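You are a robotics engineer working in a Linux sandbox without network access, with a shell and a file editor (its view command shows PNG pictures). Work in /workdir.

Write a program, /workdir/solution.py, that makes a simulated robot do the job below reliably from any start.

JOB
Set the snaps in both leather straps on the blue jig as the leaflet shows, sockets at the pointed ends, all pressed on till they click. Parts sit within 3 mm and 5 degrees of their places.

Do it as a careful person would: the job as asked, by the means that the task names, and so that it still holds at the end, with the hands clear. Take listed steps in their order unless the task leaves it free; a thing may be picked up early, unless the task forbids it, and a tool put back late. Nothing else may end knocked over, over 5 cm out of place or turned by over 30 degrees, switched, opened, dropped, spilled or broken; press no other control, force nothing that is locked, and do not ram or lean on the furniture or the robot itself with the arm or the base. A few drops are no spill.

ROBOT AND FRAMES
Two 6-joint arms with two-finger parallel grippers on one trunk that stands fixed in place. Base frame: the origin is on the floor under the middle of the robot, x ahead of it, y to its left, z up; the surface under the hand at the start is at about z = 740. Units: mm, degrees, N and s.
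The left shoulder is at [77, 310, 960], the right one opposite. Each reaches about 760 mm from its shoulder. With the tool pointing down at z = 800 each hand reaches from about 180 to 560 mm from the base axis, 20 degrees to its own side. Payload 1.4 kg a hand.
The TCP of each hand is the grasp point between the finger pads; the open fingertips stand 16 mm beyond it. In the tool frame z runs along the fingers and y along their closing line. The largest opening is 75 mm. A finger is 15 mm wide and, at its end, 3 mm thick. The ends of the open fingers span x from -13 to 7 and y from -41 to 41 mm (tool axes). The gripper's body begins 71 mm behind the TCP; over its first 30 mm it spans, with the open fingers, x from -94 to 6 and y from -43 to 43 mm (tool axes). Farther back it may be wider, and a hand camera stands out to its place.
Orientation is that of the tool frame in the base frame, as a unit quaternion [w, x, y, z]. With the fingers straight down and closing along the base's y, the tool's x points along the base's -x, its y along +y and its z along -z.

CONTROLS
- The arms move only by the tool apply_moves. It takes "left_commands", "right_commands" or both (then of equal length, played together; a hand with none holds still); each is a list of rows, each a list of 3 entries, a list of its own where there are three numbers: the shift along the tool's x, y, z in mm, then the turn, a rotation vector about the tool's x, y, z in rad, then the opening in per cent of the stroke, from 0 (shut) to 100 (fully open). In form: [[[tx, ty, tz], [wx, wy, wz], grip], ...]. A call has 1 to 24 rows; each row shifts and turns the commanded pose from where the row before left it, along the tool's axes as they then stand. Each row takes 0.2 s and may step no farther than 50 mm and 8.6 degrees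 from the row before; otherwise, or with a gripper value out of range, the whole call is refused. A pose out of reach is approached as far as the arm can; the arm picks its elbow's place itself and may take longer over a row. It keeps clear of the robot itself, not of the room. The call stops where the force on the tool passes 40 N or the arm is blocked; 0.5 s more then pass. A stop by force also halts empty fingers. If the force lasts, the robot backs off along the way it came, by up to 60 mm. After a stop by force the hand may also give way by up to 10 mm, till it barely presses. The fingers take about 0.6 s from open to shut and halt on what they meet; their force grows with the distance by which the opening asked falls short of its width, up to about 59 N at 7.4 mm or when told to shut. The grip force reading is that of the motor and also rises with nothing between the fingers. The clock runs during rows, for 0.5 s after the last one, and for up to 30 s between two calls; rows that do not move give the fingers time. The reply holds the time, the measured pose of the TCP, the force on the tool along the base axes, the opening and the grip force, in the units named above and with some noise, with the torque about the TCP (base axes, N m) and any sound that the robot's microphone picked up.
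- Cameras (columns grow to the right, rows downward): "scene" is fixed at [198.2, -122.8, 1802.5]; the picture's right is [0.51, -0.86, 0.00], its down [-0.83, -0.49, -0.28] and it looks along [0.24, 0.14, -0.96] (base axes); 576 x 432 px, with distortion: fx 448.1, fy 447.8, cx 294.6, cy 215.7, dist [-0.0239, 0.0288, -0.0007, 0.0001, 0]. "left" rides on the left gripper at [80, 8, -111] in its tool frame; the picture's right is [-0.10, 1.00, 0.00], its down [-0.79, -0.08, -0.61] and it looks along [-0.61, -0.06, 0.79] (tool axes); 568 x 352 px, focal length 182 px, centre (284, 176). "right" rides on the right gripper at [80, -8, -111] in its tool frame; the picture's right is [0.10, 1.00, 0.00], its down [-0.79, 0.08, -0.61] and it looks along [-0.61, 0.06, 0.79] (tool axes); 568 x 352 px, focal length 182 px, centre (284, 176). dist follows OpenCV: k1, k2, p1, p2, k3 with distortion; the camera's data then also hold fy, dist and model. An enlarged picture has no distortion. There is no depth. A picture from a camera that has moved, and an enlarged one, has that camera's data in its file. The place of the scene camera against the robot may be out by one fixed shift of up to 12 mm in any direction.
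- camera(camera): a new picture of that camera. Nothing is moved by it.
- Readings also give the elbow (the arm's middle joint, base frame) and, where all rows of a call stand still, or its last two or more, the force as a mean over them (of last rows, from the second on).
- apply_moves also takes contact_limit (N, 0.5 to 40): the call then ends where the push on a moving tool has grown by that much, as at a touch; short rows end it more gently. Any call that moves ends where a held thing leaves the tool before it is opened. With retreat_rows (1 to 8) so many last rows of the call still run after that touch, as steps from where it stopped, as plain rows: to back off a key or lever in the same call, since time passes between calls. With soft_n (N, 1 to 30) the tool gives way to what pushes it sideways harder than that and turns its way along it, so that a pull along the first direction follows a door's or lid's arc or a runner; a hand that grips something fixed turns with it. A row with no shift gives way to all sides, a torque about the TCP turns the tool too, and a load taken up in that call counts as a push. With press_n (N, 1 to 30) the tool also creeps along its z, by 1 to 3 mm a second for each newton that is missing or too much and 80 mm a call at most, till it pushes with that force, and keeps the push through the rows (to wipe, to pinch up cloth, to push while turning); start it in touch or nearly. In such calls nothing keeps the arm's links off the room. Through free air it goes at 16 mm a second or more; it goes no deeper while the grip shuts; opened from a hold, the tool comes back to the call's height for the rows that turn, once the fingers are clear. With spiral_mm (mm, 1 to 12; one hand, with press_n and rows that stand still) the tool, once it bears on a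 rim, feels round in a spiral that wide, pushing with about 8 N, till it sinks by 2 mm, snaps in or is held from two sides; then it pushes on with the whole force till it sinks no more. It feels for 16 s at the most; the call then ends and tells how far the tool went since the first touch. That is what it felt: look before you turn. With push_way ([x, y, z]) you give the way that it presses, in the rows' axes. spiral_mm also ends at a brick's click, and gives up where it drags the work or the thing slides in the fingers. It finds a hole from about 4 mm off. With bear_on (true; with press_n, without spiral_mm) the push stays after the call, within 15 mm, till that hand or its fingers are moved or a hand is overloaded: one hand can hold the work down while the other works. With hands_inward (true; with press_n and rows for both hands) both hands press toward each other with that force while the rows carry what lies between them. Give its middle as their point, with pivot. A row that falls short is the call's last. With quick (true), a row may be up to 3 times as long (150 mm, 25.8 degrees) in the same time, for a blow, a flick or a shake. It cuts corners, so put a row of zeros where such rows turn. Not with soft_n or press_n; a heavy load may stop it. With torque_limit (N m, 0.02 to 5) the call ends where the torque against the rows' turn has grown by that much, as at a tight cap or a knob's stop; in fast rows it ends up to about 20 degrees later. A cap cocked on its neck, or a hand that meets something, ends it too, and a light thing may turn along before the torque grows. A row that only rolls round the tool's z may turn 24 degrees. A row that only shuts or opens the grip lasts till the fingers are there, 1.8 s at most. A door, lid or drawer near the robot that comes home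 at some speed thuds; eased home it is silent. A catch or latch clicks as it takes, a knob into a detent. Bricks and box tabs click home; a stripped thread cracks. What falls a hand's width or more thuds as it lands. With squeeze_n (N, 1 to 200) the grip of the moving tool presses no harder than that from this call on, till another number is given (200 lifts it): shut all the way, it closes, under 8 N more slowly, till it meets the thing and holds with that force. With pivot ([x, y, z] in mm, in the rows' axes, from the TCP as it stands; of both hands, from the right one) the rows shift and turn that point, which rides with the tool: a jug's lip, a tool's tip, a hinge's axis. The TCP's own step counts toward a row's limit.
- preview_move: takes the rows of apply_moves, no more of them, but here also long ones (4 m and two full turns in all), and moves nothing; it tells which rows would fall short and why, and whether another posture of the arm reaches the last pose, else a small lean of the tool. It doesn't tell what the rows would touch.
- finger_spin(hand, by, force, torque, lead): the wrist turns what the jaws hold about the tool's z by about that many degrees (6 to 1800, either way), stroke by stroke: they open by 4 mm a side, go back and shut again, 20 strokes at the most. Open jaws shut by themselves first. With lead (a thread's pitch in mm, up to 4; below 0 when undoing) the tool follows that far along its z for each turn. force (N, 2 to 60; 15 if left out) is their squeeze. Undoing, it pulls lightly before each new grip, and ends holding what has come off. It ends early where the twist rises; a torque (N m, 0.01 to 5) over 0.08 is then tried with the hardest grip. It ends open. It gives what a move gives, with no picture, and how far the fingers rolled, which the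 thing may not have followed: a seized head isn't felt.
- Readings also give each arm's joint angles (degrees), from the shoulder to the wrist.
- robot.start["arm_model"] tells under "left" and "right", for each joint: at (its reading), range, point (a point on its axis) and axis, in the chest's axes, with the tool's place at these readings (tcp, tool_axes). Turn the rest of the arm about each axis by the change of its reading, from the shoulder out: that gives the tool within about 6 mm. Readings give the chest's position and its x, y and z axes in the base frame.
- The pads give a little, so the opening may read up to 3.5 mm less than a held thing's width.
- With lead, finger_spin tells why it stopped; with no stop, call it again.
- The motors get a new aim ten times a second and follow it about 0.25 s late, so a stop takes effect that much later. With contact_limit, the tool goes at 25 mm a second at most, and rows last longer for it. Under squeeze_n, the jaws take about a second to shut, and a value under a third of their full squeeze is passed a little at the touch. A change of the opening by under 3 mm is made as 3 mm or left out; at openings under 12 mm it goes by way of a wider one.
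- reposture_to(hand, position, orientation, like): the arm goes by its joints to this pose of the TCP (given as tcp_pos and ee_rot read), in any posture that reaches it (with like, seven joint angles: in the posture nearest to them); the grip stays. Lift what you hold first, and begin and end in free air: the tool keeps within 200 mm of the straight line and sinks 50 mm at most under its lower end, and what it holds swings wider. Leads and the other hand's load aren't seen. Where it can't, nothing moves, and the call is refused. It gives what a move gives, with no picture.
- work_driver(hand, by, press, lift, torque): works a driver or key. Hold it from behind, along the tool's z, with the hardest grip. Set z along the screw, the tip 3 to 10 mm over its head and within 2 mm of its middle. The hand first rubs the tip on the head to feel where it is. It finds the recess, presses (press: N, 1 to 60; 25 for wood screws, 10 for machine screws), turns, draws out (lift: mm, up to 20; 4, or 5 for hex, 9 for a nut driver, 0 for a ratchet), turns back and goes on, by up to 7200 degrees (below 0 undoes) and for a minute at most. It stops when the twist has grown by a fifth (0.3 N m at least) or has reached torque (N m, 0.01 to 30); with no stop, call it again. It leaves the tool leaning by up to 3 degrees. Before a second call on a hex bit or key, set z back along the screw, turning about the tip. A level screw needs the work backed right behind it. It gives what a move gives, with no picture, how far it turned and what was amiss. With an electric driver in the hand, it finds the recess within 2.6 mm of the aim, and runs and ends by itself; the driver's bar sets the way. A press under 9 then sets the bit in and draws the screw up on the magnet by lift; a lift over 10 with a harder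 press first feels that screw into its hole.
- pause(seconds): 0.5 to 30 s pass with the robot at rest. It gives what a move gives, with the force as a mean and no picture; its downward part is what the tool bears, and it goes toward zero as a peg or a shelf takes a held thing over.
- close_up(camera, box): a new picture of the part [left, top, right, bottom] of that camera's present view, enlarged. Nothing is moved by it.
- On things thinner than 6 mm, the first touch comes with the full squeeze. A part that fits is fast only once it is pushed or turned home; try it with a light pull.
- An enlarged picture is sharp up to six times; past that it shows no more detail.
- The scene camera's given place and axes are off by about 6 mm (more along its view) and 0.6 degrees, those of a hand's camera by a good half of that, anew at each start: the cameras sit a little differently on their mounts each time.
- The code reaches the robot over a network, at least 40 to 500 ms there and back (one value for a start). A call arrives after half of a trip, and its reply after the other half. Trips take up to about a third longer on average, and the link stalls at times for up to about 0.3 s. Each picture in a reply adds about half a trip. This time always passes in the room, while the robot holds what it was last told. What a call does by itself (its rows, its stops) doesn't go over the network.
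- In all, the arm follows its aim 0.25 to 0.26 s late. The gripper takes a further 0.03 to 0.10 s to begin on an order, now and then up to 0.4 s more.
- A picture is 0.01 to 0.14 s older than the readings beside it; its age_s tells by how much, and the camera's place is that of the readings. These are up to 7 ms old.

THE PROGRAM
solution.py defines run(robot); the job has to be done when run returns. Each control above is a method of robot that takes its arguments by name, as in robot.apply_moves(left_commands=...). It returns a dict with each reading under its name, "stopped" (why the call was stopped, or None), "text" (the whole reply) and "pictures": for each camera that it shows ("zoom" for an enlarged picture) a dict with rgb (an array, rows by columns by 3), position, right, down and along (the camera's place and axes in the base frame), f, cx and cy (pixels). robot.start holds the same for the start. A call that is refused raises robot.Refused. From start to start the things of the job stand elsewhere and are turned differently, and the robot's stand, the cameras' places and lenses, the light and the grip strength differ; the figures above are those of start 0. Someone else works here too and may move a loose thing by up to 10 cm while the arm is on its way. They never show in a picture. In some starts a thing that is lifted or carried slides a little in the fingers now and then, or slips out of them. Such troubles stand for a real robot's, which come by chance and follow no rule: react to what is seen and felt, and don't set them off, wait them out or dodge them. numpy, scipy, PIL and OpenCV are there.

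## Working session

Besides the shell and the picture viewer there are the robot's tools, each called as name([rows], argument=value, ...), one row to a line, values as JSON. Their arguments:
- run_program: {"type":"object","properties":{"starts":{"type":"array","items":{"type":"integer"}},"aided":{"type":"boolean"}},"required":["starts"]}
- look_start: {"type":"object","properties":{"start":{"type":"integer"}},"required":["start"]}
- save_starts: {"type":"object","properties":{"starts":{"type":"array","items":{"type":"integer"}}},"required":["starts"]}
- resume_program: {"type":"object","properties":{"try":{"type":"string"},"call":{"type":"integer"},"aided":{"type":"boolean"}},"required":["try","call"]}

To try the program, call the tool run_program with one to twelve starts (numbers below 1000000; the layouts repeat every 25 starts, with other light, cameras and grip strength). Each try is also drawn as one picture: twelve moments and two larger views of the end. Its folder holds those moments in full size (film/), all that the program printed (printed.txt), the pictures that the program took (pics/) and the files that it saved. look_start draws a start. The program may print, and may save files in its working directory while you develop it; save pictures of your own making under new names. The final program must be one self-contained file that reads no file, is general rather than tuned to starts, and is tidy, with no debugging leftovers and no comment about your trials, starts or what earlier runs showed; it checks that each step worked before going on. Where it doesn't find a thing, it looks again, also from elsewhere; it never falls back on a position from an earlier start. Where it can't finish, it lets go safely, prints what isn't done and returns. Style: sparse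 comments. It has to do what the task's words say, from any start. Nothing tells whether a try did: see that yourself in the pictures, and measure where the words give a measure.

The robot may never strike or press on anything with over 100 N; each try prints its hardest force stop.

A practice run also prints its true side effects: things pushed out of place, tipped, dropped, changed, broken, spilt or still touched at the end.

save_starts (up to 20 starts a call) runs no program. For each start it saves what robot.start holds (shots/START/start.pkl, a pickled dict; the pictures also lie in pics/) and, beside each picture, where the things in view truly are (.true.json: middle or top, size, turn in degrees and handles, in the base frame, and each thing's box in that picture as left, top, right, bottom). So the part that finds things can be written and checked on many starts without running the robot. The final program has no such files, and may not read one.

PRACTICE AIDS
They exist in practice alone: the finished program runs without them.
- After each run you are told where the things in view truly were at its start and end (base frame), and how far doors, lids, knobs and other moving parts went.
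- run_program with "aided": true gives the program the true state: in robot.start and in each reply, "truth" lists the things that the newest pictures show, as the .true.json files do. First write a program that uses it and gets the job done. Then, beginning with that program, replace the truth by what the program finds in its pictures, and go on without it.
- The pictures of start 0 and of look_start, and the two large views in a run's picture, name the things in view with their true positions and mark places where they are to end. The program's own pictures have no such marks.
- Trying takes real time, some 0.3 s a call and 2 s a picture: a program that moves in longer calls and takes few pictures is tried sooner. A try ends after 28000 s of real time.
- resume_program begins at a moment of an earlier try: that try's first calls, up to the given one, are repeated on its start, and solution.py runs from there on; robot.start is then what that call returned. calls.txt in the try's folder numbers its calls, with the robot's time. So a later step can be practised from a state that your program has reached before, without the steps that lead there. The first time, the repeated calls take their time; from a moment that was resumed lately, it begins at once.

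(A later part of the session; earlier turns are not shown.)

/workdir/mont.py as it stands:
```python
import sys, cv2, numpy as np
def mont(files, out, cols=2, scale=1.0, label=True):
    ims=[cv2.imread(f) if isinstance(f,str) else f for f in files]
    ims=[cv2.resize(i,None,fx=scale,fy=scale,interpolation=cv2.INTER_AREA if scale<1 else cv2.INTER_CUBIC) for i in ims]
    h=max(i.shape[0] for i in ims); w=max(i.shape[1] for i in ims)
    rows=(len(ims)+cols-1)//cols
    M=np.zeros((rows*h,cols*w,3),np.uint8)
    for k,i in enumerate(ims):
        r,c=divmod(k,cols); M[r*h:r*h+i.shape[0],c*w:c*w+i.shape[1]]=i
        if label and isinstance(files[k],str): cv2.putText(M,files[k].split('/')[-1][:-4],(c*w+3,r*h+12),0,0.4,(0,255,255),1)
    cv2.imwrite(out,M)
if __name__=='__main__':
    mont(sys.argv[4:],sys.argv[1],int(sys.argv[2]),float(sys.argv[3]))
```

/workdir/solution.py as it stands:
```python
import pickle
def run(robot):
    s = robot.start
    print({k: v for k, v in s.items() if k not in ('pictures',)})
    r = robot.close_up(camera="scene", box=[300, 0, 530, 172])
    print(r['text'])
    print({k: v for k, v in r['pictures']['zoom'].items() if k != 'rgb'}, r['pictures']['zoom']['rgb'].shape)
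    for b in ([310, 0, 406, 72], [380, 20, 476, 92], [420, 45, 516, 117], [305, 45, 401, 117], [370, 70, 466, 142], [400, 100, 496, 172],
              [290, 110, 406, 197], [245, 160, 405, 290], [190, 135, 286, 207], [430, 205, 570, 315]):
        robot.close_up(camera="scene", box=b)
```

View /workdir/tmp/a.png

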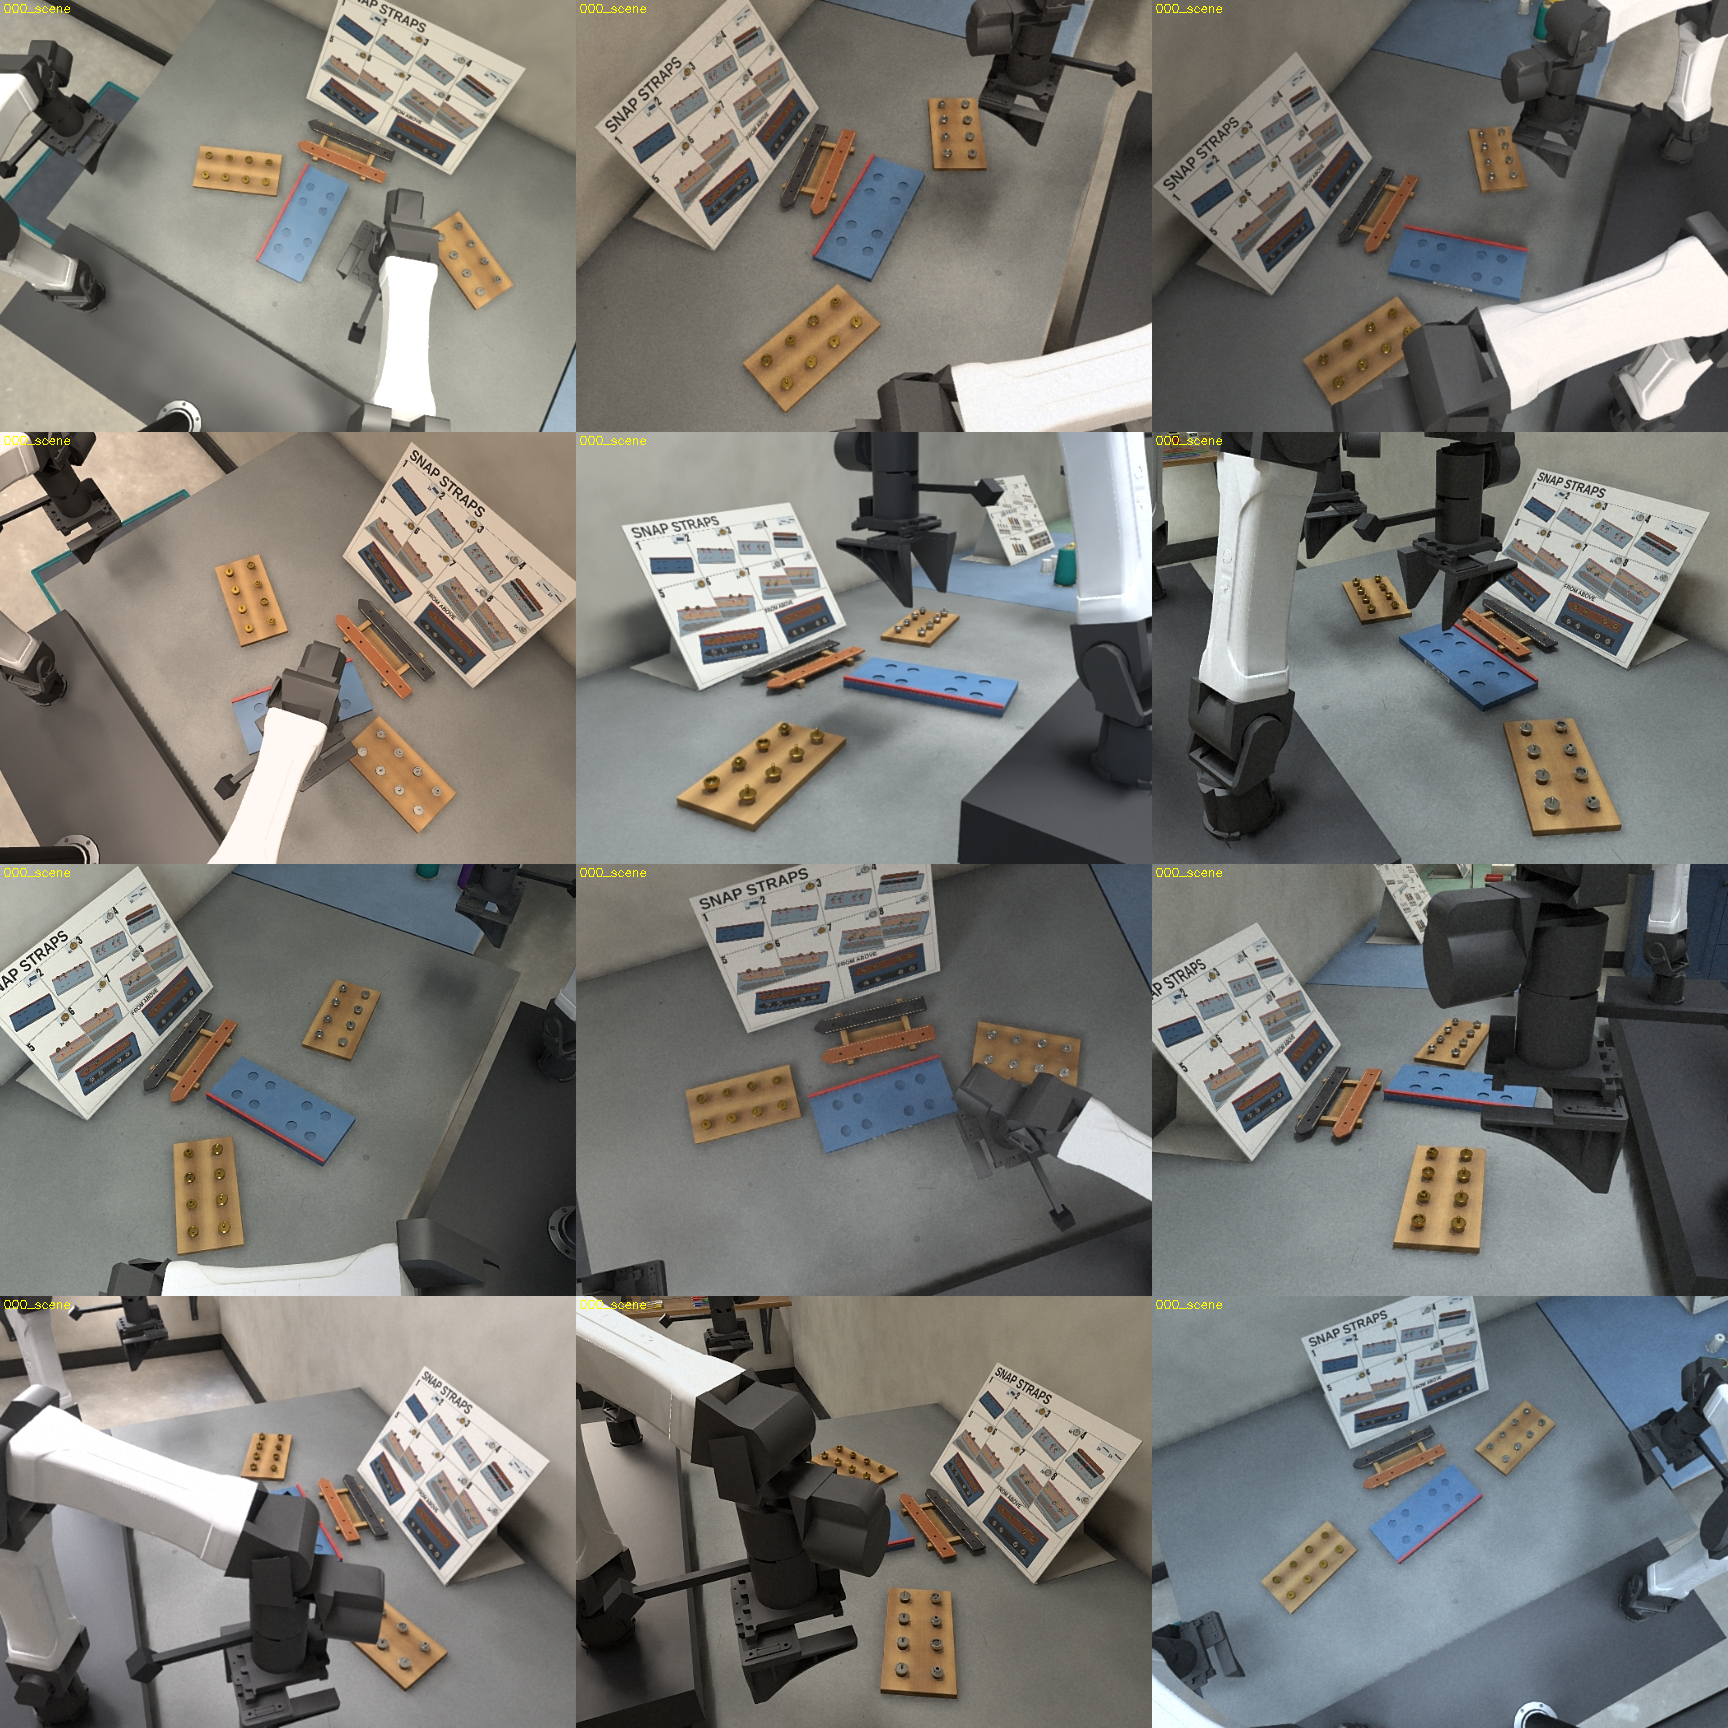

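```bash
cd /workdir; mkdir -p dev; cat > dev/kin.py << 'EOF'
import numpy as np, cv2, time
from scipy.spatial.transform import Rotation as Rot
UP = np.array([0., 0., 1.])
def unit(v):
    v = np.asarray(v, float); return v / np.linalg.norm(v)
def rotvec(v): return Rot.from_rotvec(v).as_matrix()
def logrot(R): return Rot.from_matrix(R).as_rotvec()
def quat_mat(q): return Rot.from_quat([q[1], q[2], q[3], q[0]]).as_matrix()
def rz(a): return rotvec([0, 0, np.radians(a)])
def ry(a): return rotvec([0, np.radians(a), 0])
def rx(a): return rotvec([np.radians(a), 0, 0])
DOWN = np.diag([-1., 1., -1.])
def attitude(az, lean, cant=0.): return rz(az) @ rx(cant) @ ry(-lean) @ DOWN

class Kin:
    def __init__(s, m, chest):
        P, A = np.array(m['point']) + chest, np.array(m['axis'])
        s.P, s.A, s.at = P, A, np.array(m['at']); s.range = np.array(m['range'])
        s.tcp = np.array(m['tcp']) + chest; s.R0 = Rot.from_matrix(np.array(m['tool_axes']).T).as_matrix()
        s.base = np.array([P[0][0], P[0][1], P[1][2]])
        s.off = np.linalg.norm((P[1] - P[0])[:2])
        s.l1, s.l2 = np.linalg.norm(P[3] - P[1]), np.linalg.norm(P[4] - P[3])
        w = P[5] + A[5] * ((P[6] - P[5]) @ A[5])
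        s.l3 = np.linalg.norm(w - P[4]); s.w = s.R0.T @ (w - s.tcp)
    def fk(s, q):
        R, p = s.R0, s.tcp
        for j in (6, 5, 4, 3, 1, 0):
            T = rotvec(unit(s.A[j]) * np.radians(q[j] - s.at[j])); R = T @ R; p = s.P[j] + T @ (p - s.P[j])
        return p, R
    def posture(s, p, R):
        w = p + R @ s.w - s.base
        out = unit([w[0], w[1], 0]); side = np.cross(UP, out)
        z = R[:, 2]; d = unit(z - side * (z @ side))
        k = w - d * s.l3 - out * s.off
        r, h = k @ out, k[2]; span = np.hypot(r, h)
        c = np.clip((span**2 - s.l1**2 - s.l2**2) / (2 * s.l1 * s.l2), -1, 1); bend = np.arccos(c)
        fore = np.arctan2(r, h) + np.arctan2(s.l1 * np.sin(bend), s.l2 + s.l1 * c)
        pitch = np.degrees(np.arctan2(d @ out, d[2]) % (2*np.pi) - fore) - 13.8
        swing = np.degrees(np.arcsin(z @ side))
        x0 = np.cross(side, d)
        roll = np.degrees(np.arctan2(R[:, 0] @ np.cross(z, x0), R[:, 0] @ x0))
        return dict(span=span, pitch=pitch, swing=swing, roll=roll, yaw=np.degrees(np.arctan2(w[1], w[0])))
EOF
cat > dev/arm0.py << 'EOF'
class Arm:
    def __init__(s, robot, hand):
        s.robot, s.hand = robot, hand
        s.kin = Kin(robot.start['arm_model'][hand], np.array(robot.start['chest position']))
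        s.read(robot.start); s.cp, s.cR = s.p.copy(), s.R.copy(); s.grip = s.width / 75 * 100
    def read(s, r):
        s.r = r; s.p = np.array(r[s.hand + '_tcp_pos']); s.R = quat_mat(r[s.hand + '_ee_rot'])
        s.f = np.array(r[s.hand + '_wrist_force']); s.width = r[s.hand + '_gripper_width']; s.q = np.array(r[s.hand + '_joint angles'])
    def go(s, p=None, R=None, grip=None, step=30., turn=7., rest=0, **kw):
        p = s.cp if p is None else np.asarray(p, float); R = s.cR if R is None else R
        if grip is not None: s.grip = grip
        w = logrot(s.cR.T @ R)
        n = max(1, int(np.ceil(max(np.linalg.norm(p - s.cp) / step, np.degrees(np.linalg.norm(w)) / turn))))
        rows = []; Rk = s.cR
        for k in range(n):
            rows.append([(Rk.T @ (p - s.cp) / n).tolist(), (w / n).tolist(), float(s.grip)]); Rk = Rk @ rotvec(w / n)
        rows += [[[0, 0, 0], [0, 0, 0], float(s.grip)]] * rest
        for i in range(0, len(rows), 24):
            r = s.robot.apply_moves(**{s.hand + '_commands': rows[i:i + 24]}, **kw)
            s.read(r)
            if r['stopped']: break
        s.cp, s.cR = p.copy(), R.copy()
        return r
    def show(s, tag=''):
        print(tag, s.hand, 't', s.r['clock'], 'p', s.p, 'dp', np.round(s.p - s.cp, 1), 'dR', np.round(np.degrees(logrot(s.R @ s.cR.T)), 1), 'f', s.f, 'w', s.width, 'q', s.q, s.r['stopped'])
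EOF
cat > dev/t.py << 'EOF'
def run(robot):
    L, Rr = Arm(robot, 'left'), Arm(robot, 'right')
    t = time.time()
    r = L.go([430, 270, 850], attitude(0, 0)); L.show(); print(time.time() - t, r['text'], list(r['pictures']), list(r))
    print(L.kin.posture(L.p, L.R), L.kin.fk(L.q))
    for k in range(2):
        r = L.go(); L.show('still')
    for k in range(6):
        L.go(L.cp + [1, 0, 0]); L.show('x+1')
    for k in range(8):
        L.go(L.cp + [0, 1, 0]); L.show('y+1')
    for k in range(8):
        L.go(L.cp + [0, -1, 0]); L.show('y-1')
    L.go([430, 270, 810]); L.show()
    t = time.time(); robot.camera(camera='left'); print('cam', time.time() - t)
    t = time.time(); robot.close_up(camera='left', box=[190, 110, 380, 240]); print('zoom', time.time() - t)
    L.go([430, 270, 810], grip=0, rest=3); L.show()
    robot.close_up(camera='left', box=[190, 110, 380, 240])
    L.go([430, 270, 900], grip=100)
    Rr.go([560, -60, 860], attitude(20, 35)); Rr.show()
    print(Rr.kin.posture(Rr.p, Rr.R))
    Rr.go([600, -60, 830], attitude(20, 35)); Rr.show()
    robot.camera(camera='right')
    robot.close_up(camera='right', box=[190, 110, 380, 240])
    print(robot.preview_move(right_commands=[[[0, 0, 100], [0, 0, 0], 100]])['text'])
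EOF
cat dev/kin.py dev/arm0.py dev/t.py > solution.py
```

```text
(no output)
```

run_program(starts=[0])

```text
start 0: the program ran to its end; ended at 40 s after 36 calls; force stops 0; side effects: none; picture: runs/003_start0/film.png
truly, at the start (base frame, mm): snap jig middle [451.0, 12.0, 751.0], turned 4.0 degrees; brass snap cap middle [427.0, 279.0, 767.0], turned -66.0 degrees; brass snap cap middle [448.0, 233.0, 767.0], turned -66.0 degrees; brass snap cap middle [468.0, 187.0, 767.0], turned -66.0 degrees; brass snap cap middle [488.0, 142.0, 767.0], turned -66.0 degrees; brown leather strap middle [633.0, 13.0, 756.0], turned -83.0 degrees; nickel snap cap middle [582.0, -287.0, 767.0], turned -117.0 degrees; nickel snap cap middle [559.0, -331.0, 767.0], turned -117.0 degrees; nickel snap cap middle [536.0, -376.0, 767.0], turned -117.0 degrees; nickel snap cap middle [512.0, -420.0, 767.0], turned -117.0 degrees; black leather strap middle [697.0, 21.0, 756.0], turned -83.0 degrees; brass snap socket middle [515.0, 208.0, 763.0], turned -66.0 degrees; brass snap socket middle [475.0, 300.0, 763.0], turned -66.0 degrees; brass snap stud middle [536.0, 163.0, 764.0], turned -66.0 degrees; brass snap stud middle [495.0, 254.0, 764.0], turned -66.0 degrees; nickel snap socket middle [582.0, -400.0, 763.0], turned -117.0 degrees
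truly, at the end (base frame, mm): snap jig middle [451.0, 12.0, 751.0], turned 4.0 degrees; brass snap cap middle [427.0, 279.0, 767.0], turned -66.0 degrees; brass snap cap middle [448.0, 233.0, 767.0], turned -66.0 degrees; brass snap cap middle [468.0, 187.0, 767.0], turned -66.0 degrees; brass snap cap middle [488.0, 142.0, 767.0], turned -66.0 degrees; brown leather strap middle [633.0, 13.0, 756.0], turned -83.0 degrees; nickel snap cap middle [582.0, -287.0, 767.0], turned -117.0 degrees; nickel snap cap middle [559.0, -331.0, 767.0], turned -117.0 degrees; nickel snap cap middle [536.0, -376.0, 767.0], turned -117.0 degrees; nickel snap cap middle [512.0, -420.0, 767.0], turned -117.0 degrees; black leather strap middle [697.0, 21.0, 756.0], turned -83.0 degrees; brass snap socket middle [515.0, 208.0, 763.0], turned -66.0 degrees; brass snap socket middle [475.0, 300.0, 763.0], turned -66.0 degrees; brass snap stud middle [536.0, 163.0, 764.0], turned -66.0 degrees; brass snap stud middle [495.0, 254.0, 764.0], turned -66.0 degrees; nickel snap socket middle [582.0, -400.0, 763.0], turned -117.0 degrees
18.6 p [436.8 275.5 851.4] dp [ 0.8 -1.5  1.4] dR [-0.1 -0.5  0.1] f [-1.3 -0.8  0.6] w 75.0 q [ 3.3 37.2  0.  84.6 57.7 90.   3.4] None
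y+1 left t 19.6 p [436.7 276.6 851.4] dp [ 0.7 -1.4  1.4] dR [-0.1 -0.5  0.1] f [-1.5 -0.4  0.4] w 75.0 q [ 3.2 37.2  0.  84.6 57.7 90.   3.2] None
y-1 left t 20.8 p [436.7 276.5 851.4] dp [ 0.7 -0.5  1.4] dR [-0.1 -0.5  0.1] f [-0.7 -0.7 -0.1] w 75.0 q [ 3.2 37.2  0.  84.6 57.7 90.   3.3] None
y-1 left t 21.8 p [436.6 276.1 851.4] dp [0.6 0.1 1.4] dR [-0.1 -0.5  0. ] f [-1.9 -0.6  0.4] w 75.0 q [ 3.2 37.2  0.  84.6 57.8 90.   3.3] None
y-1 left t 22.8 p [436.7 274.9 851.5] dp [ 0.7 -0.1  1.5] dR [-0.1 -0.5 -0.1] f [-1.8  0.1  0.2] w 75.0 q [ 3.4 37.2  0.  84.6 57.7 90.   3.3] None
y-1 left t 24.0 p [436.8 275.3 851.5] dp [0.8 1.3 1.5] dR [-0.1 -0.5 -0.1] f [-0.6 -0.1 -0.8] w 75.0 q [ 3.4 37.2  0.  84.6 57.7 90.   3.3] None
y-1 left t 25.0 p [436.2 274.6 851.7] dp [0.2 1.6 1.7] dR [-0.1 -0.3 -0.1] f [-2.3  1.2  0.2] w 75.0 q [ 3.4 37.2  0.  84.5 57.9 90.   3.3] None
y-1 left t 26.1 p [436.3 274.1 851.7] dp [0.3 2.1 1.7] dR [-0.1 -0.3  0. ] f [-1.3 -0.4  0. ] w 75.0 q [ 3.5 37.2  0.  84.5 57.9 90.   3.5] None
y-1 left t 27.2 p [436.4 273.7 851.7] dp [0.4 2.7 1.7] dR [-0.1 -0.3  0. ] f [-1.4  0.  -0.4] w 75.0 q [ 3.6 37.2  0.  84.5 57.9 90.   3.5] None
y-1 left t 28.2 p [436.4 271.9 851.8] dp [0.4 1.9 1.8] dR [-0.1 -0.3  0. ] f [-3.1  0.3 -0.5] w 75.0 q [ 3.8 37.3  0.  84.4 57.9 90.   3.8] None
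 left t 29.5 p [433.9 270.5 816.5] dp [3.9 0.5 6.5] dR [-0.1 -0.7  0. ] f [0.6 0.1 1.4] w 75.0 q [ 4.  39.4  0.  89.5 50.4 90.   4. ] None
cam 0.533665657043457
zoom 0.5680792331695557
 left t 32.6 p [433.4 269.9 815.2] dp [ 3.4 -0.1  5.2] dR [-0.1 -0.5 -0.1] f [ 0.2  0.3 -0.1] w 0.0 q [ 4.1 39.5  0.  89.5 50.5 90.   4. ] None
 right t 37.5 p [555.  -63.8 861.2] dp [-5.  -3.8  1.2] dR [ 0.2  0.9 -0.6] f [-4.  -1.8 -0.2] w 75.0 q [26.  44.7  0.  73.5 27.7 93.3  5.8] None
{'span': np.float64(447.74453681455765), 'pitch': np.float64(27.705224647326215), 'swing': np.float64(-3.26520239142552), 'roll': np.float64(5.758371725813465), 'yaw': np.float64(26.038566425267135)}
 right t 38.7 p [597.5 -59.6 834.5] dp [-2.5  0.4  4.5] dR [ 0.3 -0.3 -0.4] f [-2.3 -0.7 -0.1] w 75.0 q [24.6 56.   0.  59.5 29.2 92.8  4.1] None
right hand would fall short: row 1 (row 1: the arm is stretched; short by 18.0 mm and 0.0 degrees; no clear posture reaches the last pose from here; it does with the tool turned by [5.0, -14.0, 0.0] degrees about the base axes)
```

```bash
cd /workdir; cat runs/002*/printed.txt; ls runs/002*/pics | grep png | tr '\n' ' '
```

```text
cat: 'runs/002*/printed.txt': No such file or directory
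ls: cannot access 'runs/002*/pics': No such file or directory
```

```bash
cd /workdir; cat runs/003*/printed.txt | head -48; ls runs/003*/pics | grep png | tr '\n' ' '
```

```text
 left t 2.5 p [426.3 270.9 852.2] dp [-3.7  0.9  2.2] dR [0.  0.1 0. ] f [-2.2  0.4  0. ] w 75.0 q [ 4.1 35.5  0.  87.4 57.2 90.   4.1] None
1.524787425994873 clock: 2.5
left_tcp_pos: [426.3, 270.9, 852.2]
left_ee_rot: [-0.001, 0.0, 1.0, 0.0]
left_wrist_force: [-2.2, 0.4, 0.0]
left_torque: [-0.02, -0.01, 0.02]
left_gripper_width: 75.0
left_grip_force: 0.1
left_joint angles: [4.1, 35.5, 0.0, 87.4, 57.2, 90.0, 4.1]
left_elbow: [233.0, 288.1, 1175.1]
right_tcp_pos: [351.5, -175.4, 960.4]
right_ee_rot: [-0.003, -0.001, 1.0, 0.003]
right_wrist_force: [-0.7, 1.0, 0.5]
right_torque: [-0.03, 0.01, 0.0]
right_gripper_width: 75.0
right_grip_force: 0.0
right_joint angles: [20.2, 19.2, 0.0, 86.5, 74.5, 89.6, 20.1]
right_elbow: [160.1, -262.9, 1208.8]
left joints allow a turn about the tool's z of: [120.0, -110.0]
chest position: [-0.0, 0.0, 960.1]
chest axes: [[1.0, 0.0, 0.0], [0.0, 1.0, 0.0], [0.0, 0.0, 1.0]] [] ['stopped', 'text', 'clock', 'left_tcp_pos', 'left_ee_rot', 'left_wrist_force', 'left_torque', 'left_gripper_width', 'left_grip_force', 'left_joint angles', 'left_elbow', 'right_tcp_pos', 'right_ee_rot', 'right_wrist_force', 'right_torque', 'right_gripper_width', 'right_grip_force', 'right_joint angles', 'right_elbow', "left joints allow a turn about the tool's z of", 'chest position', 'chest axes', 'pictures']
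{'span': np.float64(413.6017133107081), 'pitch': np.float64(57.23453035325363), 'swing': np.float64(-0.00809636243396854), 'roll': np.float64(-4.051552861459642), 'yaw': np.float64(-4.051560937588284)} (array([426.12803041, 270.57272698, 852.08986295]), array([[-9.99998734e-01, -1.24633805e-04, -1.58625808e-03],
       [-1.24731987e-04,  9.99999990e-01,  6.17963677e-05],
       [ 1.58625036e-03,  6.19941466e-05, -9.99998740e-01]]))
still left t 3.6 p [426.7 271.  851.7] dp [-3.3  1.   1.7] dR [0.  0.1 0. ] f [-2.3  0.  -0.3] w 75.0 q [ 4.  35.6  0.  87.3 57.2 90.   4.1] None
still left t 4.7 p [426.8 271.  851.7] dp [-3.2  1.   1.7] dR [0.  0.1 0. ] f [-1.5 -0.2  0.9] w 75.0 q [ 4.  35.6  0.  87.3 57.2 90.   4.1] None
x+1 left t 5.7 p [428.9 270.4 851.1] dp [-2.1  0.4  1.1] dR [-0.1 -0.1  0. ] f [-1.3  0.1 -0.1] w 75.0 q [ 4.1 36.   0.  86.7 57.2 90.   4.1] None
x+1 left t 6.8 p [429.  270.4 851.1] dp [-3.   0.4  1.1] dR [-0.1 -0.1  0. ] f [-1.2  0.2  0.5] w 75.0 q [ 4.1 36.   0.  86.7 57.2 90.   4.1] None
x+1 left t 7.8 p [431.7 270.4 852.2] dp [-1.3  0.4  2.2] dR [-0.1 -0.5  0. ] f [-1.3  0.5  0.1] w 75.0 q [ 4.1 36.2  0.  86.1 57.3 90.   4.1] None
x+1 left t 8.9 p [433.7 270.2 851.9] dp [-0.3  0.2  1.9] dR [-0.1 -0.5  0. ] f [-2.6  0.   0.3] w 75.0 q [ 4.1 36.6  0.  85.5 57.5 90.   4.1] None
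x+1 left t 10.0 p [435.  270.2 851.9] dp [0.  0.2 1.9] dR [-0.1 -0.5  0. ] f [-1.   0.2 -0.8] w 75.0 q [ 4.1 36.9  0.  85.1 57.6 90.   4.1] None
x+1 left t 11.0 p [435.9 270.1 851.7] dp [-0.1  0.1  1.7] dR [-0.1 -0.5  0. ] f [-2.8  0.2 -0.3] w 75.0 q [ 4.  37.2  0.  84.7 57.8 90.   4. ] None
y+1 left t 12.1 p [436.1 271.1 851.6] dp [0.1 0.1 1.6] dR [-0.1 -0.5  0.1] f [-2.   0.8 -0.5] w 75.0 q [ 3.9 37.1  0.  84.7 57.7 90.   4. ] None
y+1 left t 13.2 p [436.1 271.4 851.5] dp [ 0.1 -0.6  1.5] dR [-0.1 -0.5  0.1] f [-2.1  0.5  0. ] w 75.0 q [ 3.9 37.2  0.  84.6 57.7 90.   4. ] None
y+1 left t 14.3 p [436.3 271.9 851.7] dp [ 0.3 -1.1  1.7] dR [-0.1 -0.5  0.1] f [-1.2  0.5 -0.6] w 75.0 q [ 3.8 37.2  0.  84.6 57.7 90.   3.9] None
y+1 left t 15.3 p [436.4 272.1 851.6] dp [ 0.4 -1.9  1.6] dR [-0.1 -0.5  0.1] f [-1.5  0.2 -0.3] w 75.0 q [ 3.8 37.2  0.  84.6 57.7 90.   3.8] None
y+1 left t 16.4 p [436.5 273.4 851.4] dp [ 0.5 -1.6  1.4] dR [-0.1 -0.5  0. ] f [-0.8  0.  -0.1] w 75.0 q [ 3.6 37.2  0.  84.6 57.7 90.   3.6] None
y+1 left t 17.5 p [436.7 274.5 851.5] dp [ 0.7 -1.5  1.5] dR [-0.1 -0.5  0.1] f [-1.  -0.6 -0.3] w 75.0 q [ 3.5 37.2  0.  84.6 57.7 90.   3.5] None
y+1 left t 18.6 p [436.8 275.5 851.4] dp [ 0.8 -1.5  1.4] dR [-0.1 -0.5  0.1] f [-1.3 -0.8  0.6] w 75.0 q [ 3.3 37.2  0.  84.6 57.7 90.   3.4] None
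y+1 left t 19.6 p [436.7 276.6 851.4] dp [ 0.7 -1.4  1.4] dR [-0.1 -0.5  0.1] f [-1.5 -0.4  0.4] w 75.0 q [ 3.2 37.2  0.  84.6 57.7 90.   3.2] None
y-1 left t 20.8 p [436.7 276.5 851.4] dp [ 0.7 -0.5  1.4] dR [-0.1 -0.5  0.1] f [-0.7 -0.7 -0.1] w 75.0 q [ 3.2 37.2  0.  84.6 57.7 90.   3.3] None
y-1 left t 21.8 p [436.6 276.1 851.4] dp [0.6 0.1 1.4] dR [-0.1 -0.5  0. ] f [-1.9 -0.6  0.4] w 75.0 q [ 3.2 37.2  0.  84.6 57.8 90.   3.3] None
y-1 left t 22.8 p [436.7 274.9 851.5] dp [ 0.7 -0.1  1.5] dR [-0.1 -0.5 -0.1] f [-1.8  0.1  0.2] w 75.0 q [ 3.4 37.2  0.  84.6 57.7 90.   3.3] None
y-1 left t 24.0 p [436.8 275.3 851.5] dp [0.8 1.3 1.5] dR [-0.1 -0.5 -0.1] f [-0.6 -0.1 -0.8] w 75.0 q [ 3.4 37.2  0.  84.6 57.7 90.   3.3] None
y-1 left t 25.0 p [436.2 274.6 851.7] dp [0.2 1.6 1.7] dR [-0.1 -0.3 -0.1] f [-2.3  1.2  0.2] w 75.0 q [ 3.4 37.2  0.  84.5 57.9 90.   3.3] None
y-1 left t 26.1 p [436.3 274.1 851.7] dp [0.3 2.1 1.7] dR [-0.1 -0.3  0. ] f [-1.3 -0.4  0. ] w 75.0 q [ 3.5 37.2  0.  84.5 57.9 90.   3.5] None
y-1 left t 27.2 p [436.4 273.7 851.7] dp [0.4 2.7 1.7] dR [-0.1 -0.3  0. ] f [-1.4  0.  -0.4] w 75.0 q [ 3.6 37.2  0.  84.5 57.9 90.   3.5] None
y-1 left t 28.2 p [436.4 271.9 851.8] dp [0.4 1.9 1.8] dR [-0.1 -0.3  0. ] f [-3.1  0.3 -0.5] w 75.0 q [ 3.8 37.3  0.  84.4 57.9 90.   3.8] None
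000_left.png 000_right.png 000_scene.png 032_left.png 033_zoom.png 036_zoom.png 041_right.png 042_zoom.png 
```

```bash
cd /workdir; python3 mont.py tmp/a.png 2 1.3 runs/003*/pics/0[34]*.png; cat runs/003*/pics/033_zoom.json
```

```text
{"position": [352.5, 279.0, 926.6], "right": [0.0976, 0.9952, -0.0006], "down": [0.7798, -0.0762, 0.6214], "along": [0.6184, -0.0611, -0.7835], "f": 491.4, "cx": 281.3, "cy": 178.7, "age_s": 0.039}
```

View /workdir/tmp/a.png

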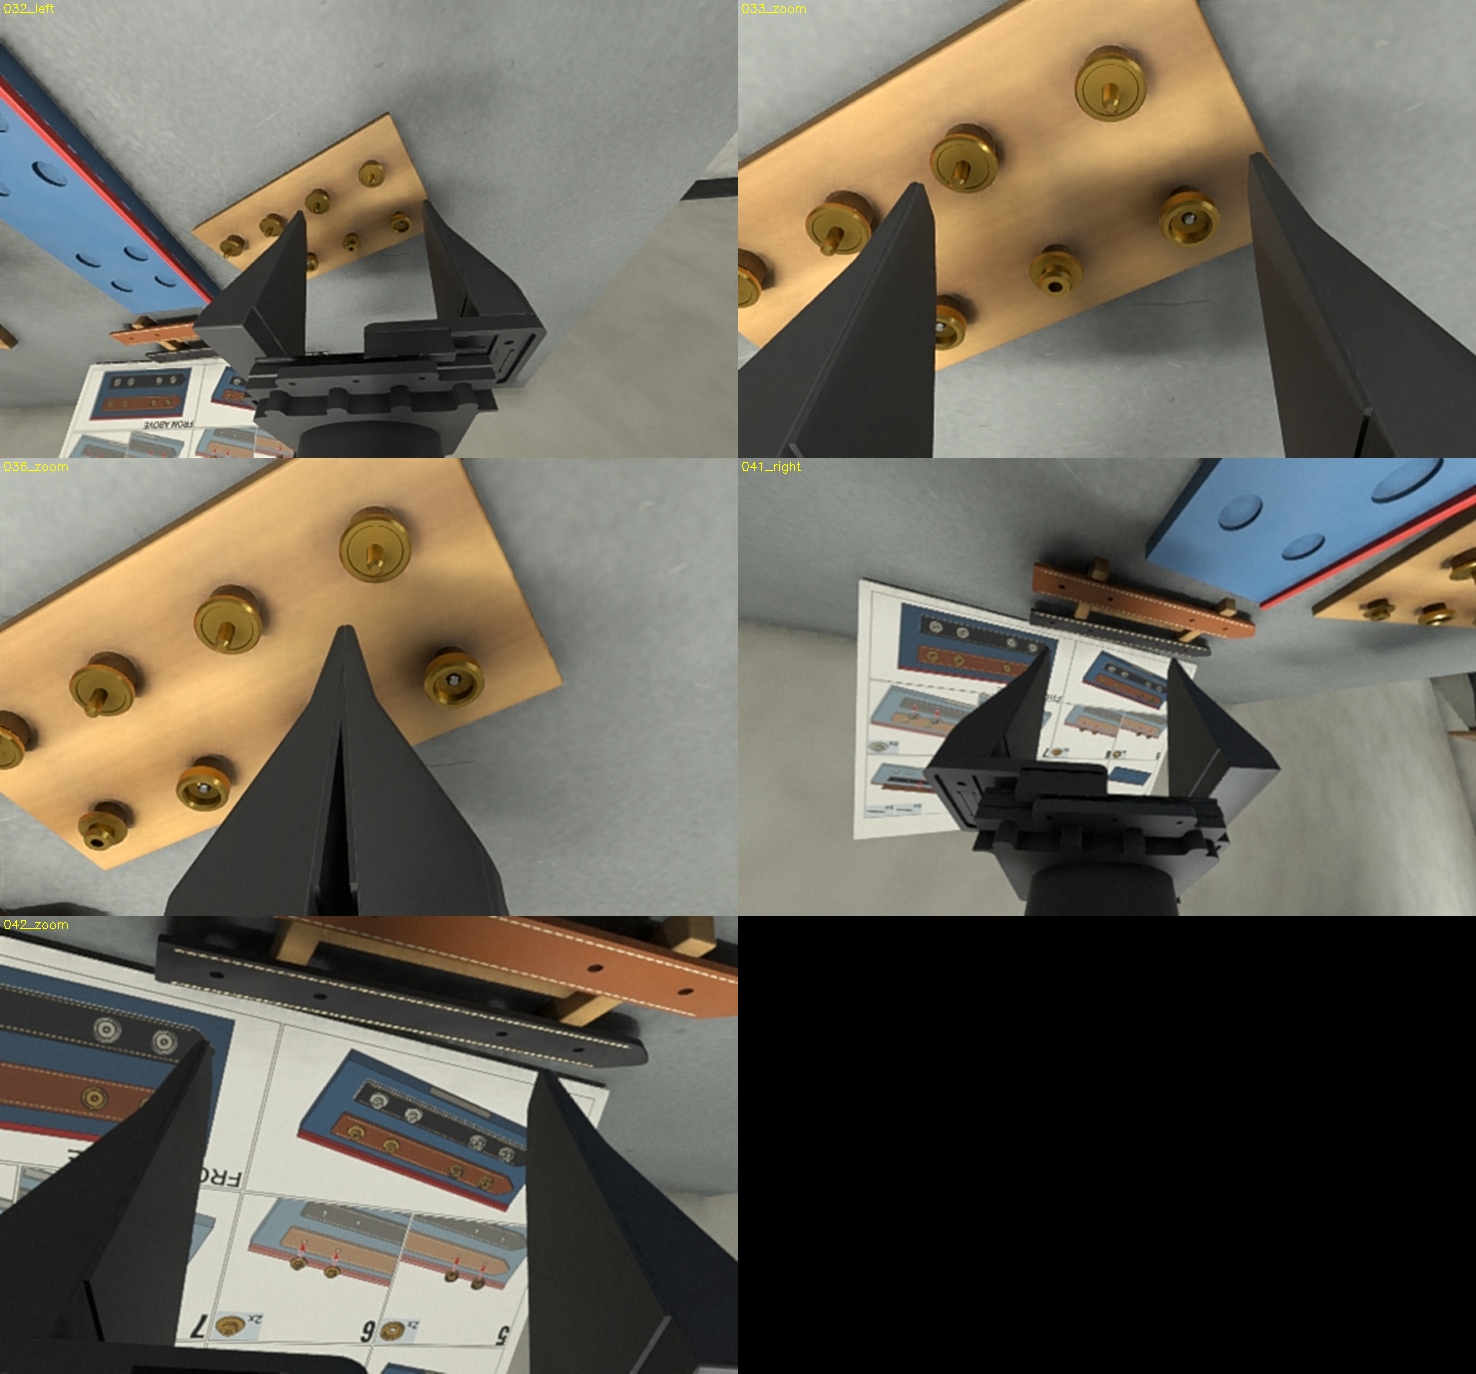

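```bash
cd /workdir; cat >> dev/arm0.py << 'EOF'
def project(c, X):
    d = np.asarray(X, float) - c['position']
    z = d @ c['along']
    return np.stack([c['cx'] + c['f'] * (d @ c['right']) / z, c['cy'] + c['f'] * (d @ c['down']) / z], -1)
def zoom_at(robot, cam, X, mag=6):
    c = robot.camera(camera=cam)['pictures'][cam]
    u, v = project(c, X); H, W = c['rgb'].shape[:2]
    w, h = W / mag / 2, H / mag / 2
    u = np.clip(u, w, W - w); v = np.clip(v, h, H - h)
    return robot.close_up(camera=cam, box=[u - w, v - h, u + w, v + h])['pictures']['zoom']
EOF
cat > dev/t.py << 'EOF'
def run(robot):
    L, Rr = Arm(robot, 'left'), Arm(robot, 'right')
    L.go([380, 260, 850], attitude(-20, 30))
    L.go([400, 260, 800], attitude(-20, 30)); L.show()
    for X in ([427, 279, 767], [448, 233, 767], [475, 300, 763], [495, 254, 764]): zoom_at(robot, 'left', X)
    L.go([400, 260, 880], attitude(-20, 30))
    L.go([380, 120, 880], attitude(0, 0), grip=40); L.show()
    Rr.go([380, -100, 930], attitude(90, 25))
    Rr.go([380, 20, 925], attitude(90, 25)); Rr.show()
    zoom_at(robot, 'right', L.p + [0, 0, 20], 3)
    zoom_at(robot, 'right', L.p + [0, 0, 0], 6)
    L.go(grip=0, rest=3)
    zoom_at(robot, 'right', L.p + [0, 0, 0], 6)
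    L.go([380, 140, 880], attitude(-90, 0), grip=30); L.show()
    L.go([380, 140, 880], attitude(-90, 0), grip=30); L.show()
    zoom_at(robot, 'right', L.p + [0, 0, 0], 4)
    L.go([300, 300, 950], attitude(0, 0))
    Rr.go([450, -20, 900], attitude(30, 0)); Rr.show()
    Rr.go([450, -20, 810], attitude(30, 0)); Rr.show()
    zoom_at(robot, 'right', [411, -16, 760], 6)
    zoom_at(robot, 'right', [451, 12, 760], 2)
    Rr.go([600, -100, 850], attitude(20, 30)); Rr.show()
    Rr.go([610, -100, 800], attitude(25, 35)); Rr.show()
    zoom_at(robot, 'right', [660, -40, 750], 3)
    zoom_at(robot, 'right', [625, -50, 750], 6)
EOF
cat dev/kin.py dev/arm0.py dev/t.py > solution.py
```

```text
(no output)
```

run_program(starts=[0])

```text
start 0: the program ran to its end; ended at 36 s after 38 calls; force stops 0; side effects: none; picture: runs/004_start0/film.png
truly, at the start (base frame, mm): snap jig middle [451.0, 12.0, 751.0], turned 4.0 degrees; brass snap cap middle [427.0, 279.0, 767.0], turned -66.0 degrees; brass snap cap middle [448.0, 233.0, 767.0], turned -66.0 degrees; brass snap cap middle [468.0, 187.0, 767.0], turned -66.0 degrees; brass snap cap middle [488.0, 142.0, 767.0], turned -66.0 degrees; brown leather strap middle [633.0, 13.0, 756.0], turned -83.0 degrees; nickel snap cap middle [582.0, -287.0, 767.0], turned -117.0 degrees; nickel snap cap middle [559.0, -331.0, 767.0], turned -117.0 degrees; nickel snap cap middle [536.0, -376.0, 767.0], turned -117.0 degrees; nickel snap cap middle [512.0, -420.0, 767.0], turned -117.0 degrees; black leather strap middle [697.0, 21.0, 756.0], turned -83.0 degrees; brass snap socket middle [515.0, 208.0, 763.0], turned -66.0 degrees; brass snap socket middle [475.0, 300.0, 763.0], turned -66.0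 degrees; brass snap stud middle [536.0, 163.0, 764.0], turned -66.0 degrees; brass snap stud middle [495.0, 254.0, 764.0], turned -66.0 degrees; nickel snap socket middle [582.0, -400.0, 763.0], turned -117.0 degrees
truly, at the end (base frame, mm): snap jig middle [451.0, 12.0, 751.0], turned 4.0 degrees; brass snap cap middle [427.0, 279.0, 767.0], turned -66.0 degrees; brass snap cap middle [448.0, 233.0, 767.0], turned -66.0 degrees; brass snap cap middle [468.0, 187.0, 767.0], turned -66.0 degrees; brass snap cap middle [488.0, 142.0, 767.0], turned -66.0 degrees; brown leather strap middle [633.0, 13.0, 756.0], turned -83.0 degrees; nickel snap cap middle [582.0, -287.0, 767.0], turned -117.0 degrees; nickel snap cap middle [559.0, -331.0, 767.0], turned -117.0 degrees; nickel snap cap middle [536.0, -376.0, 767.0], turned -117.0 degrees; nickel snap cap middle [512.0, -420.0, 767.0], turned -117.0 degrees; black leather strap middle [697.0, 21.0, 756.0], turned -83.0 degrees; brass snap socket middle [515.0, 208.0, 763.0], turned -66.0 degrees; brass snap socket middle [475.0, 300.0, 763.0], turned -66.0 degrees; brass snap stud middle [536.0, 163.0, 764.0], turned -66.0 degrees; brass snap stud middle [495.0, 254.0, 764.0], turned -66.0 degrees; nickel snap socket middle [582.0, -400.0, 763.0], turned -117.0 degrees
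 left t 3.8 p [399.  261.5 803.6] dp [-1.   1.5  3.6] dR [ 0.  -0.3  0.1] f [-1.7  0.2 -0.3] w 75.0 q [  4.5  14.4   0.  135.4   0.9  82.4 -13.4] None
 left t 11.6 p [379.4 123.5 881.2] dp [-0.6  3.5  1.2] dR [ 0.1 -0.6 -0.1] f [-3.   1.9 -0.3] w 30.4 q [26.  31.4  0.  86.9 61.2 90.3 25.9] None
 right t 17.3 p [379.3  16.3 925.3] dp [-0.7 -3.7  0.3] dR [0.2 0.3 0.1] f [-2.8 -2.7 -0.9] w 75.0 q [ 41.7  30.9   0.   77.7  54.2  71.2 -45.5] None
 left t 24.0 p [380.1 122.3 881.1] dp [  0.1 -17.7   1.1] dR [-0.4 -0.4 90. ] f [-0.5  1.4 -0.3] w 22.0 q [26.1 31.7  0.  86.4 61.4 90.3 26.1] None
 left t 25.1 p [380.1 122.3 881.1] dp [  0.1 -17.7   1.1] dR [-0.4 -0.4 90. ] f [-0.5  0.2 -0.8] w 22.0 q [26.1 31.7  0.  86.4 61.4 90.3 26.1] None
 right t 28.6 p [380.   17.5 926.1] dp [-70.   37.5  26.1] dR [ 23.1 -13.2  59.2] f [-1.8 -1.6 -1. ] w 75.0 q [ 41.7  31.    0.   77.4  54.2  71.2 -45.5] None
 right t 29.7 p [380.   17.6 926.1] dp [-70.   37.6 116.1] dR [ 23.1 -13.2  59.2] f [-0.8 -2.4  0.3] w 75.0 q [ 41.7  31.    0.   77.4  54.2  71.2 -45.5] None
 right t 32.8 p [383.1  18.9 926.7] dp [-216.9  118.9   76.7] dR [-3.5  3.4 69.6] f [-1.   0.  -0.8] w 74.9 q [ 41.4  32.2   0.   75.5  55.3  70.8 -45.1] None
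 right t 33.9 p [383.6  20.5 925.5] dp [-226.4  120.5  125.5] dR [-7.2  5.9 64.6] f [-1.  -0.3  0.6] w 74.9 q [ 41.2  32.2   0.   75.9  54.6  70.  -45.1] None
```

```bash
cd /workdir; R=$(ls -d runs/* | tail -1); echo $R; cat $R/printed.txt; python3 mont.py tmp/a.png 3 1 $R/pics/*zoom.png
```

```text
runs/004_start0
 left t 3.8 p [399.  261.5 803.6] dp [-1.   1.5  3.6] dR [ 0.  -0.3  0.1] f [-1.7  0.2 -0.3] w 75.0 q [  4.5  14.4   0.  135.4   0.9  82.4 -13.4] None
 left t 11.6 p [379.4 123.5 881.2] dp [-0.6  3.5  1.2] dR [ 0.1 -0.6 -0.1] f [-3.   1.9 -0.3] w 30.4 q [26.  31.4  0.  86.9 61.2 90.3 25.9] None
 right t 17.3 p [379.3  16.3 925.3] dp [-0.7 -3.7  0.3] dR [0.2 0.3 0.1] f [-2.8 -2.7 -0.9] w 75.0 q [ 41.7  30.9   0.   77.7  54.2  71.2 -45.5] None
 left t 24.0 p [380.1 122.3 881.1] dp [  0.1 -17.7   1.1] dR [-0.4 -0.4 90. ] f [-0.5  1.4 -0.3] w 22.0 q [26.1 31.7  0.  86.4 61.4 90.3 26.1] None
 left t 25.1 p [380.1 122.3 881.1] dp [  0.1 -17.7   1.1] dR [-0.4 -0.4 90. ] f [-0.5  0.2 -0.8] w 22.0 q [26.1 31.7  0.  86.4 61.4 90.3 26.1] None
 right t 28.6 p [380.   17.5 926.1] dp [-70.   37.5  26.1] dR [ 23.1 -13.2  59.2] f [-1.8 -1.6 -1. ] w 75.0 q [ 41.7  31.    0.   77.4  54.2  71.2 -45.5] None
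 right t 29.7 p [380.   17.6 926.1] dp [-70.   37.6 116.1] dR [ 23.1 -13.2  59.2] f [-0.8 -2.4  0.3] w 75.0 q [ 41.7  31.    0.   77.4  54.2  71.2 -45.5] None
 right t 32.8 p [383.1  18.9 926.7] dp [-216.9  118.9   76.7] dR [-3.5  3.4 69.6] f [-1.   0.  -0.8] w 74.9 q [ 41.4  32.2   0.   75.5  55.3  70.8 -45.1] None
 right t 33.9 p [383.6  20.5 925.5] dp [-226.4  120.5  125.5] dR [-7.2  5.9 64.6] f [-1.  -0.3  0.6] w 74.9 q [ 41.2  32.2   0.   75.9  54.6  70.  -45.1] None
```

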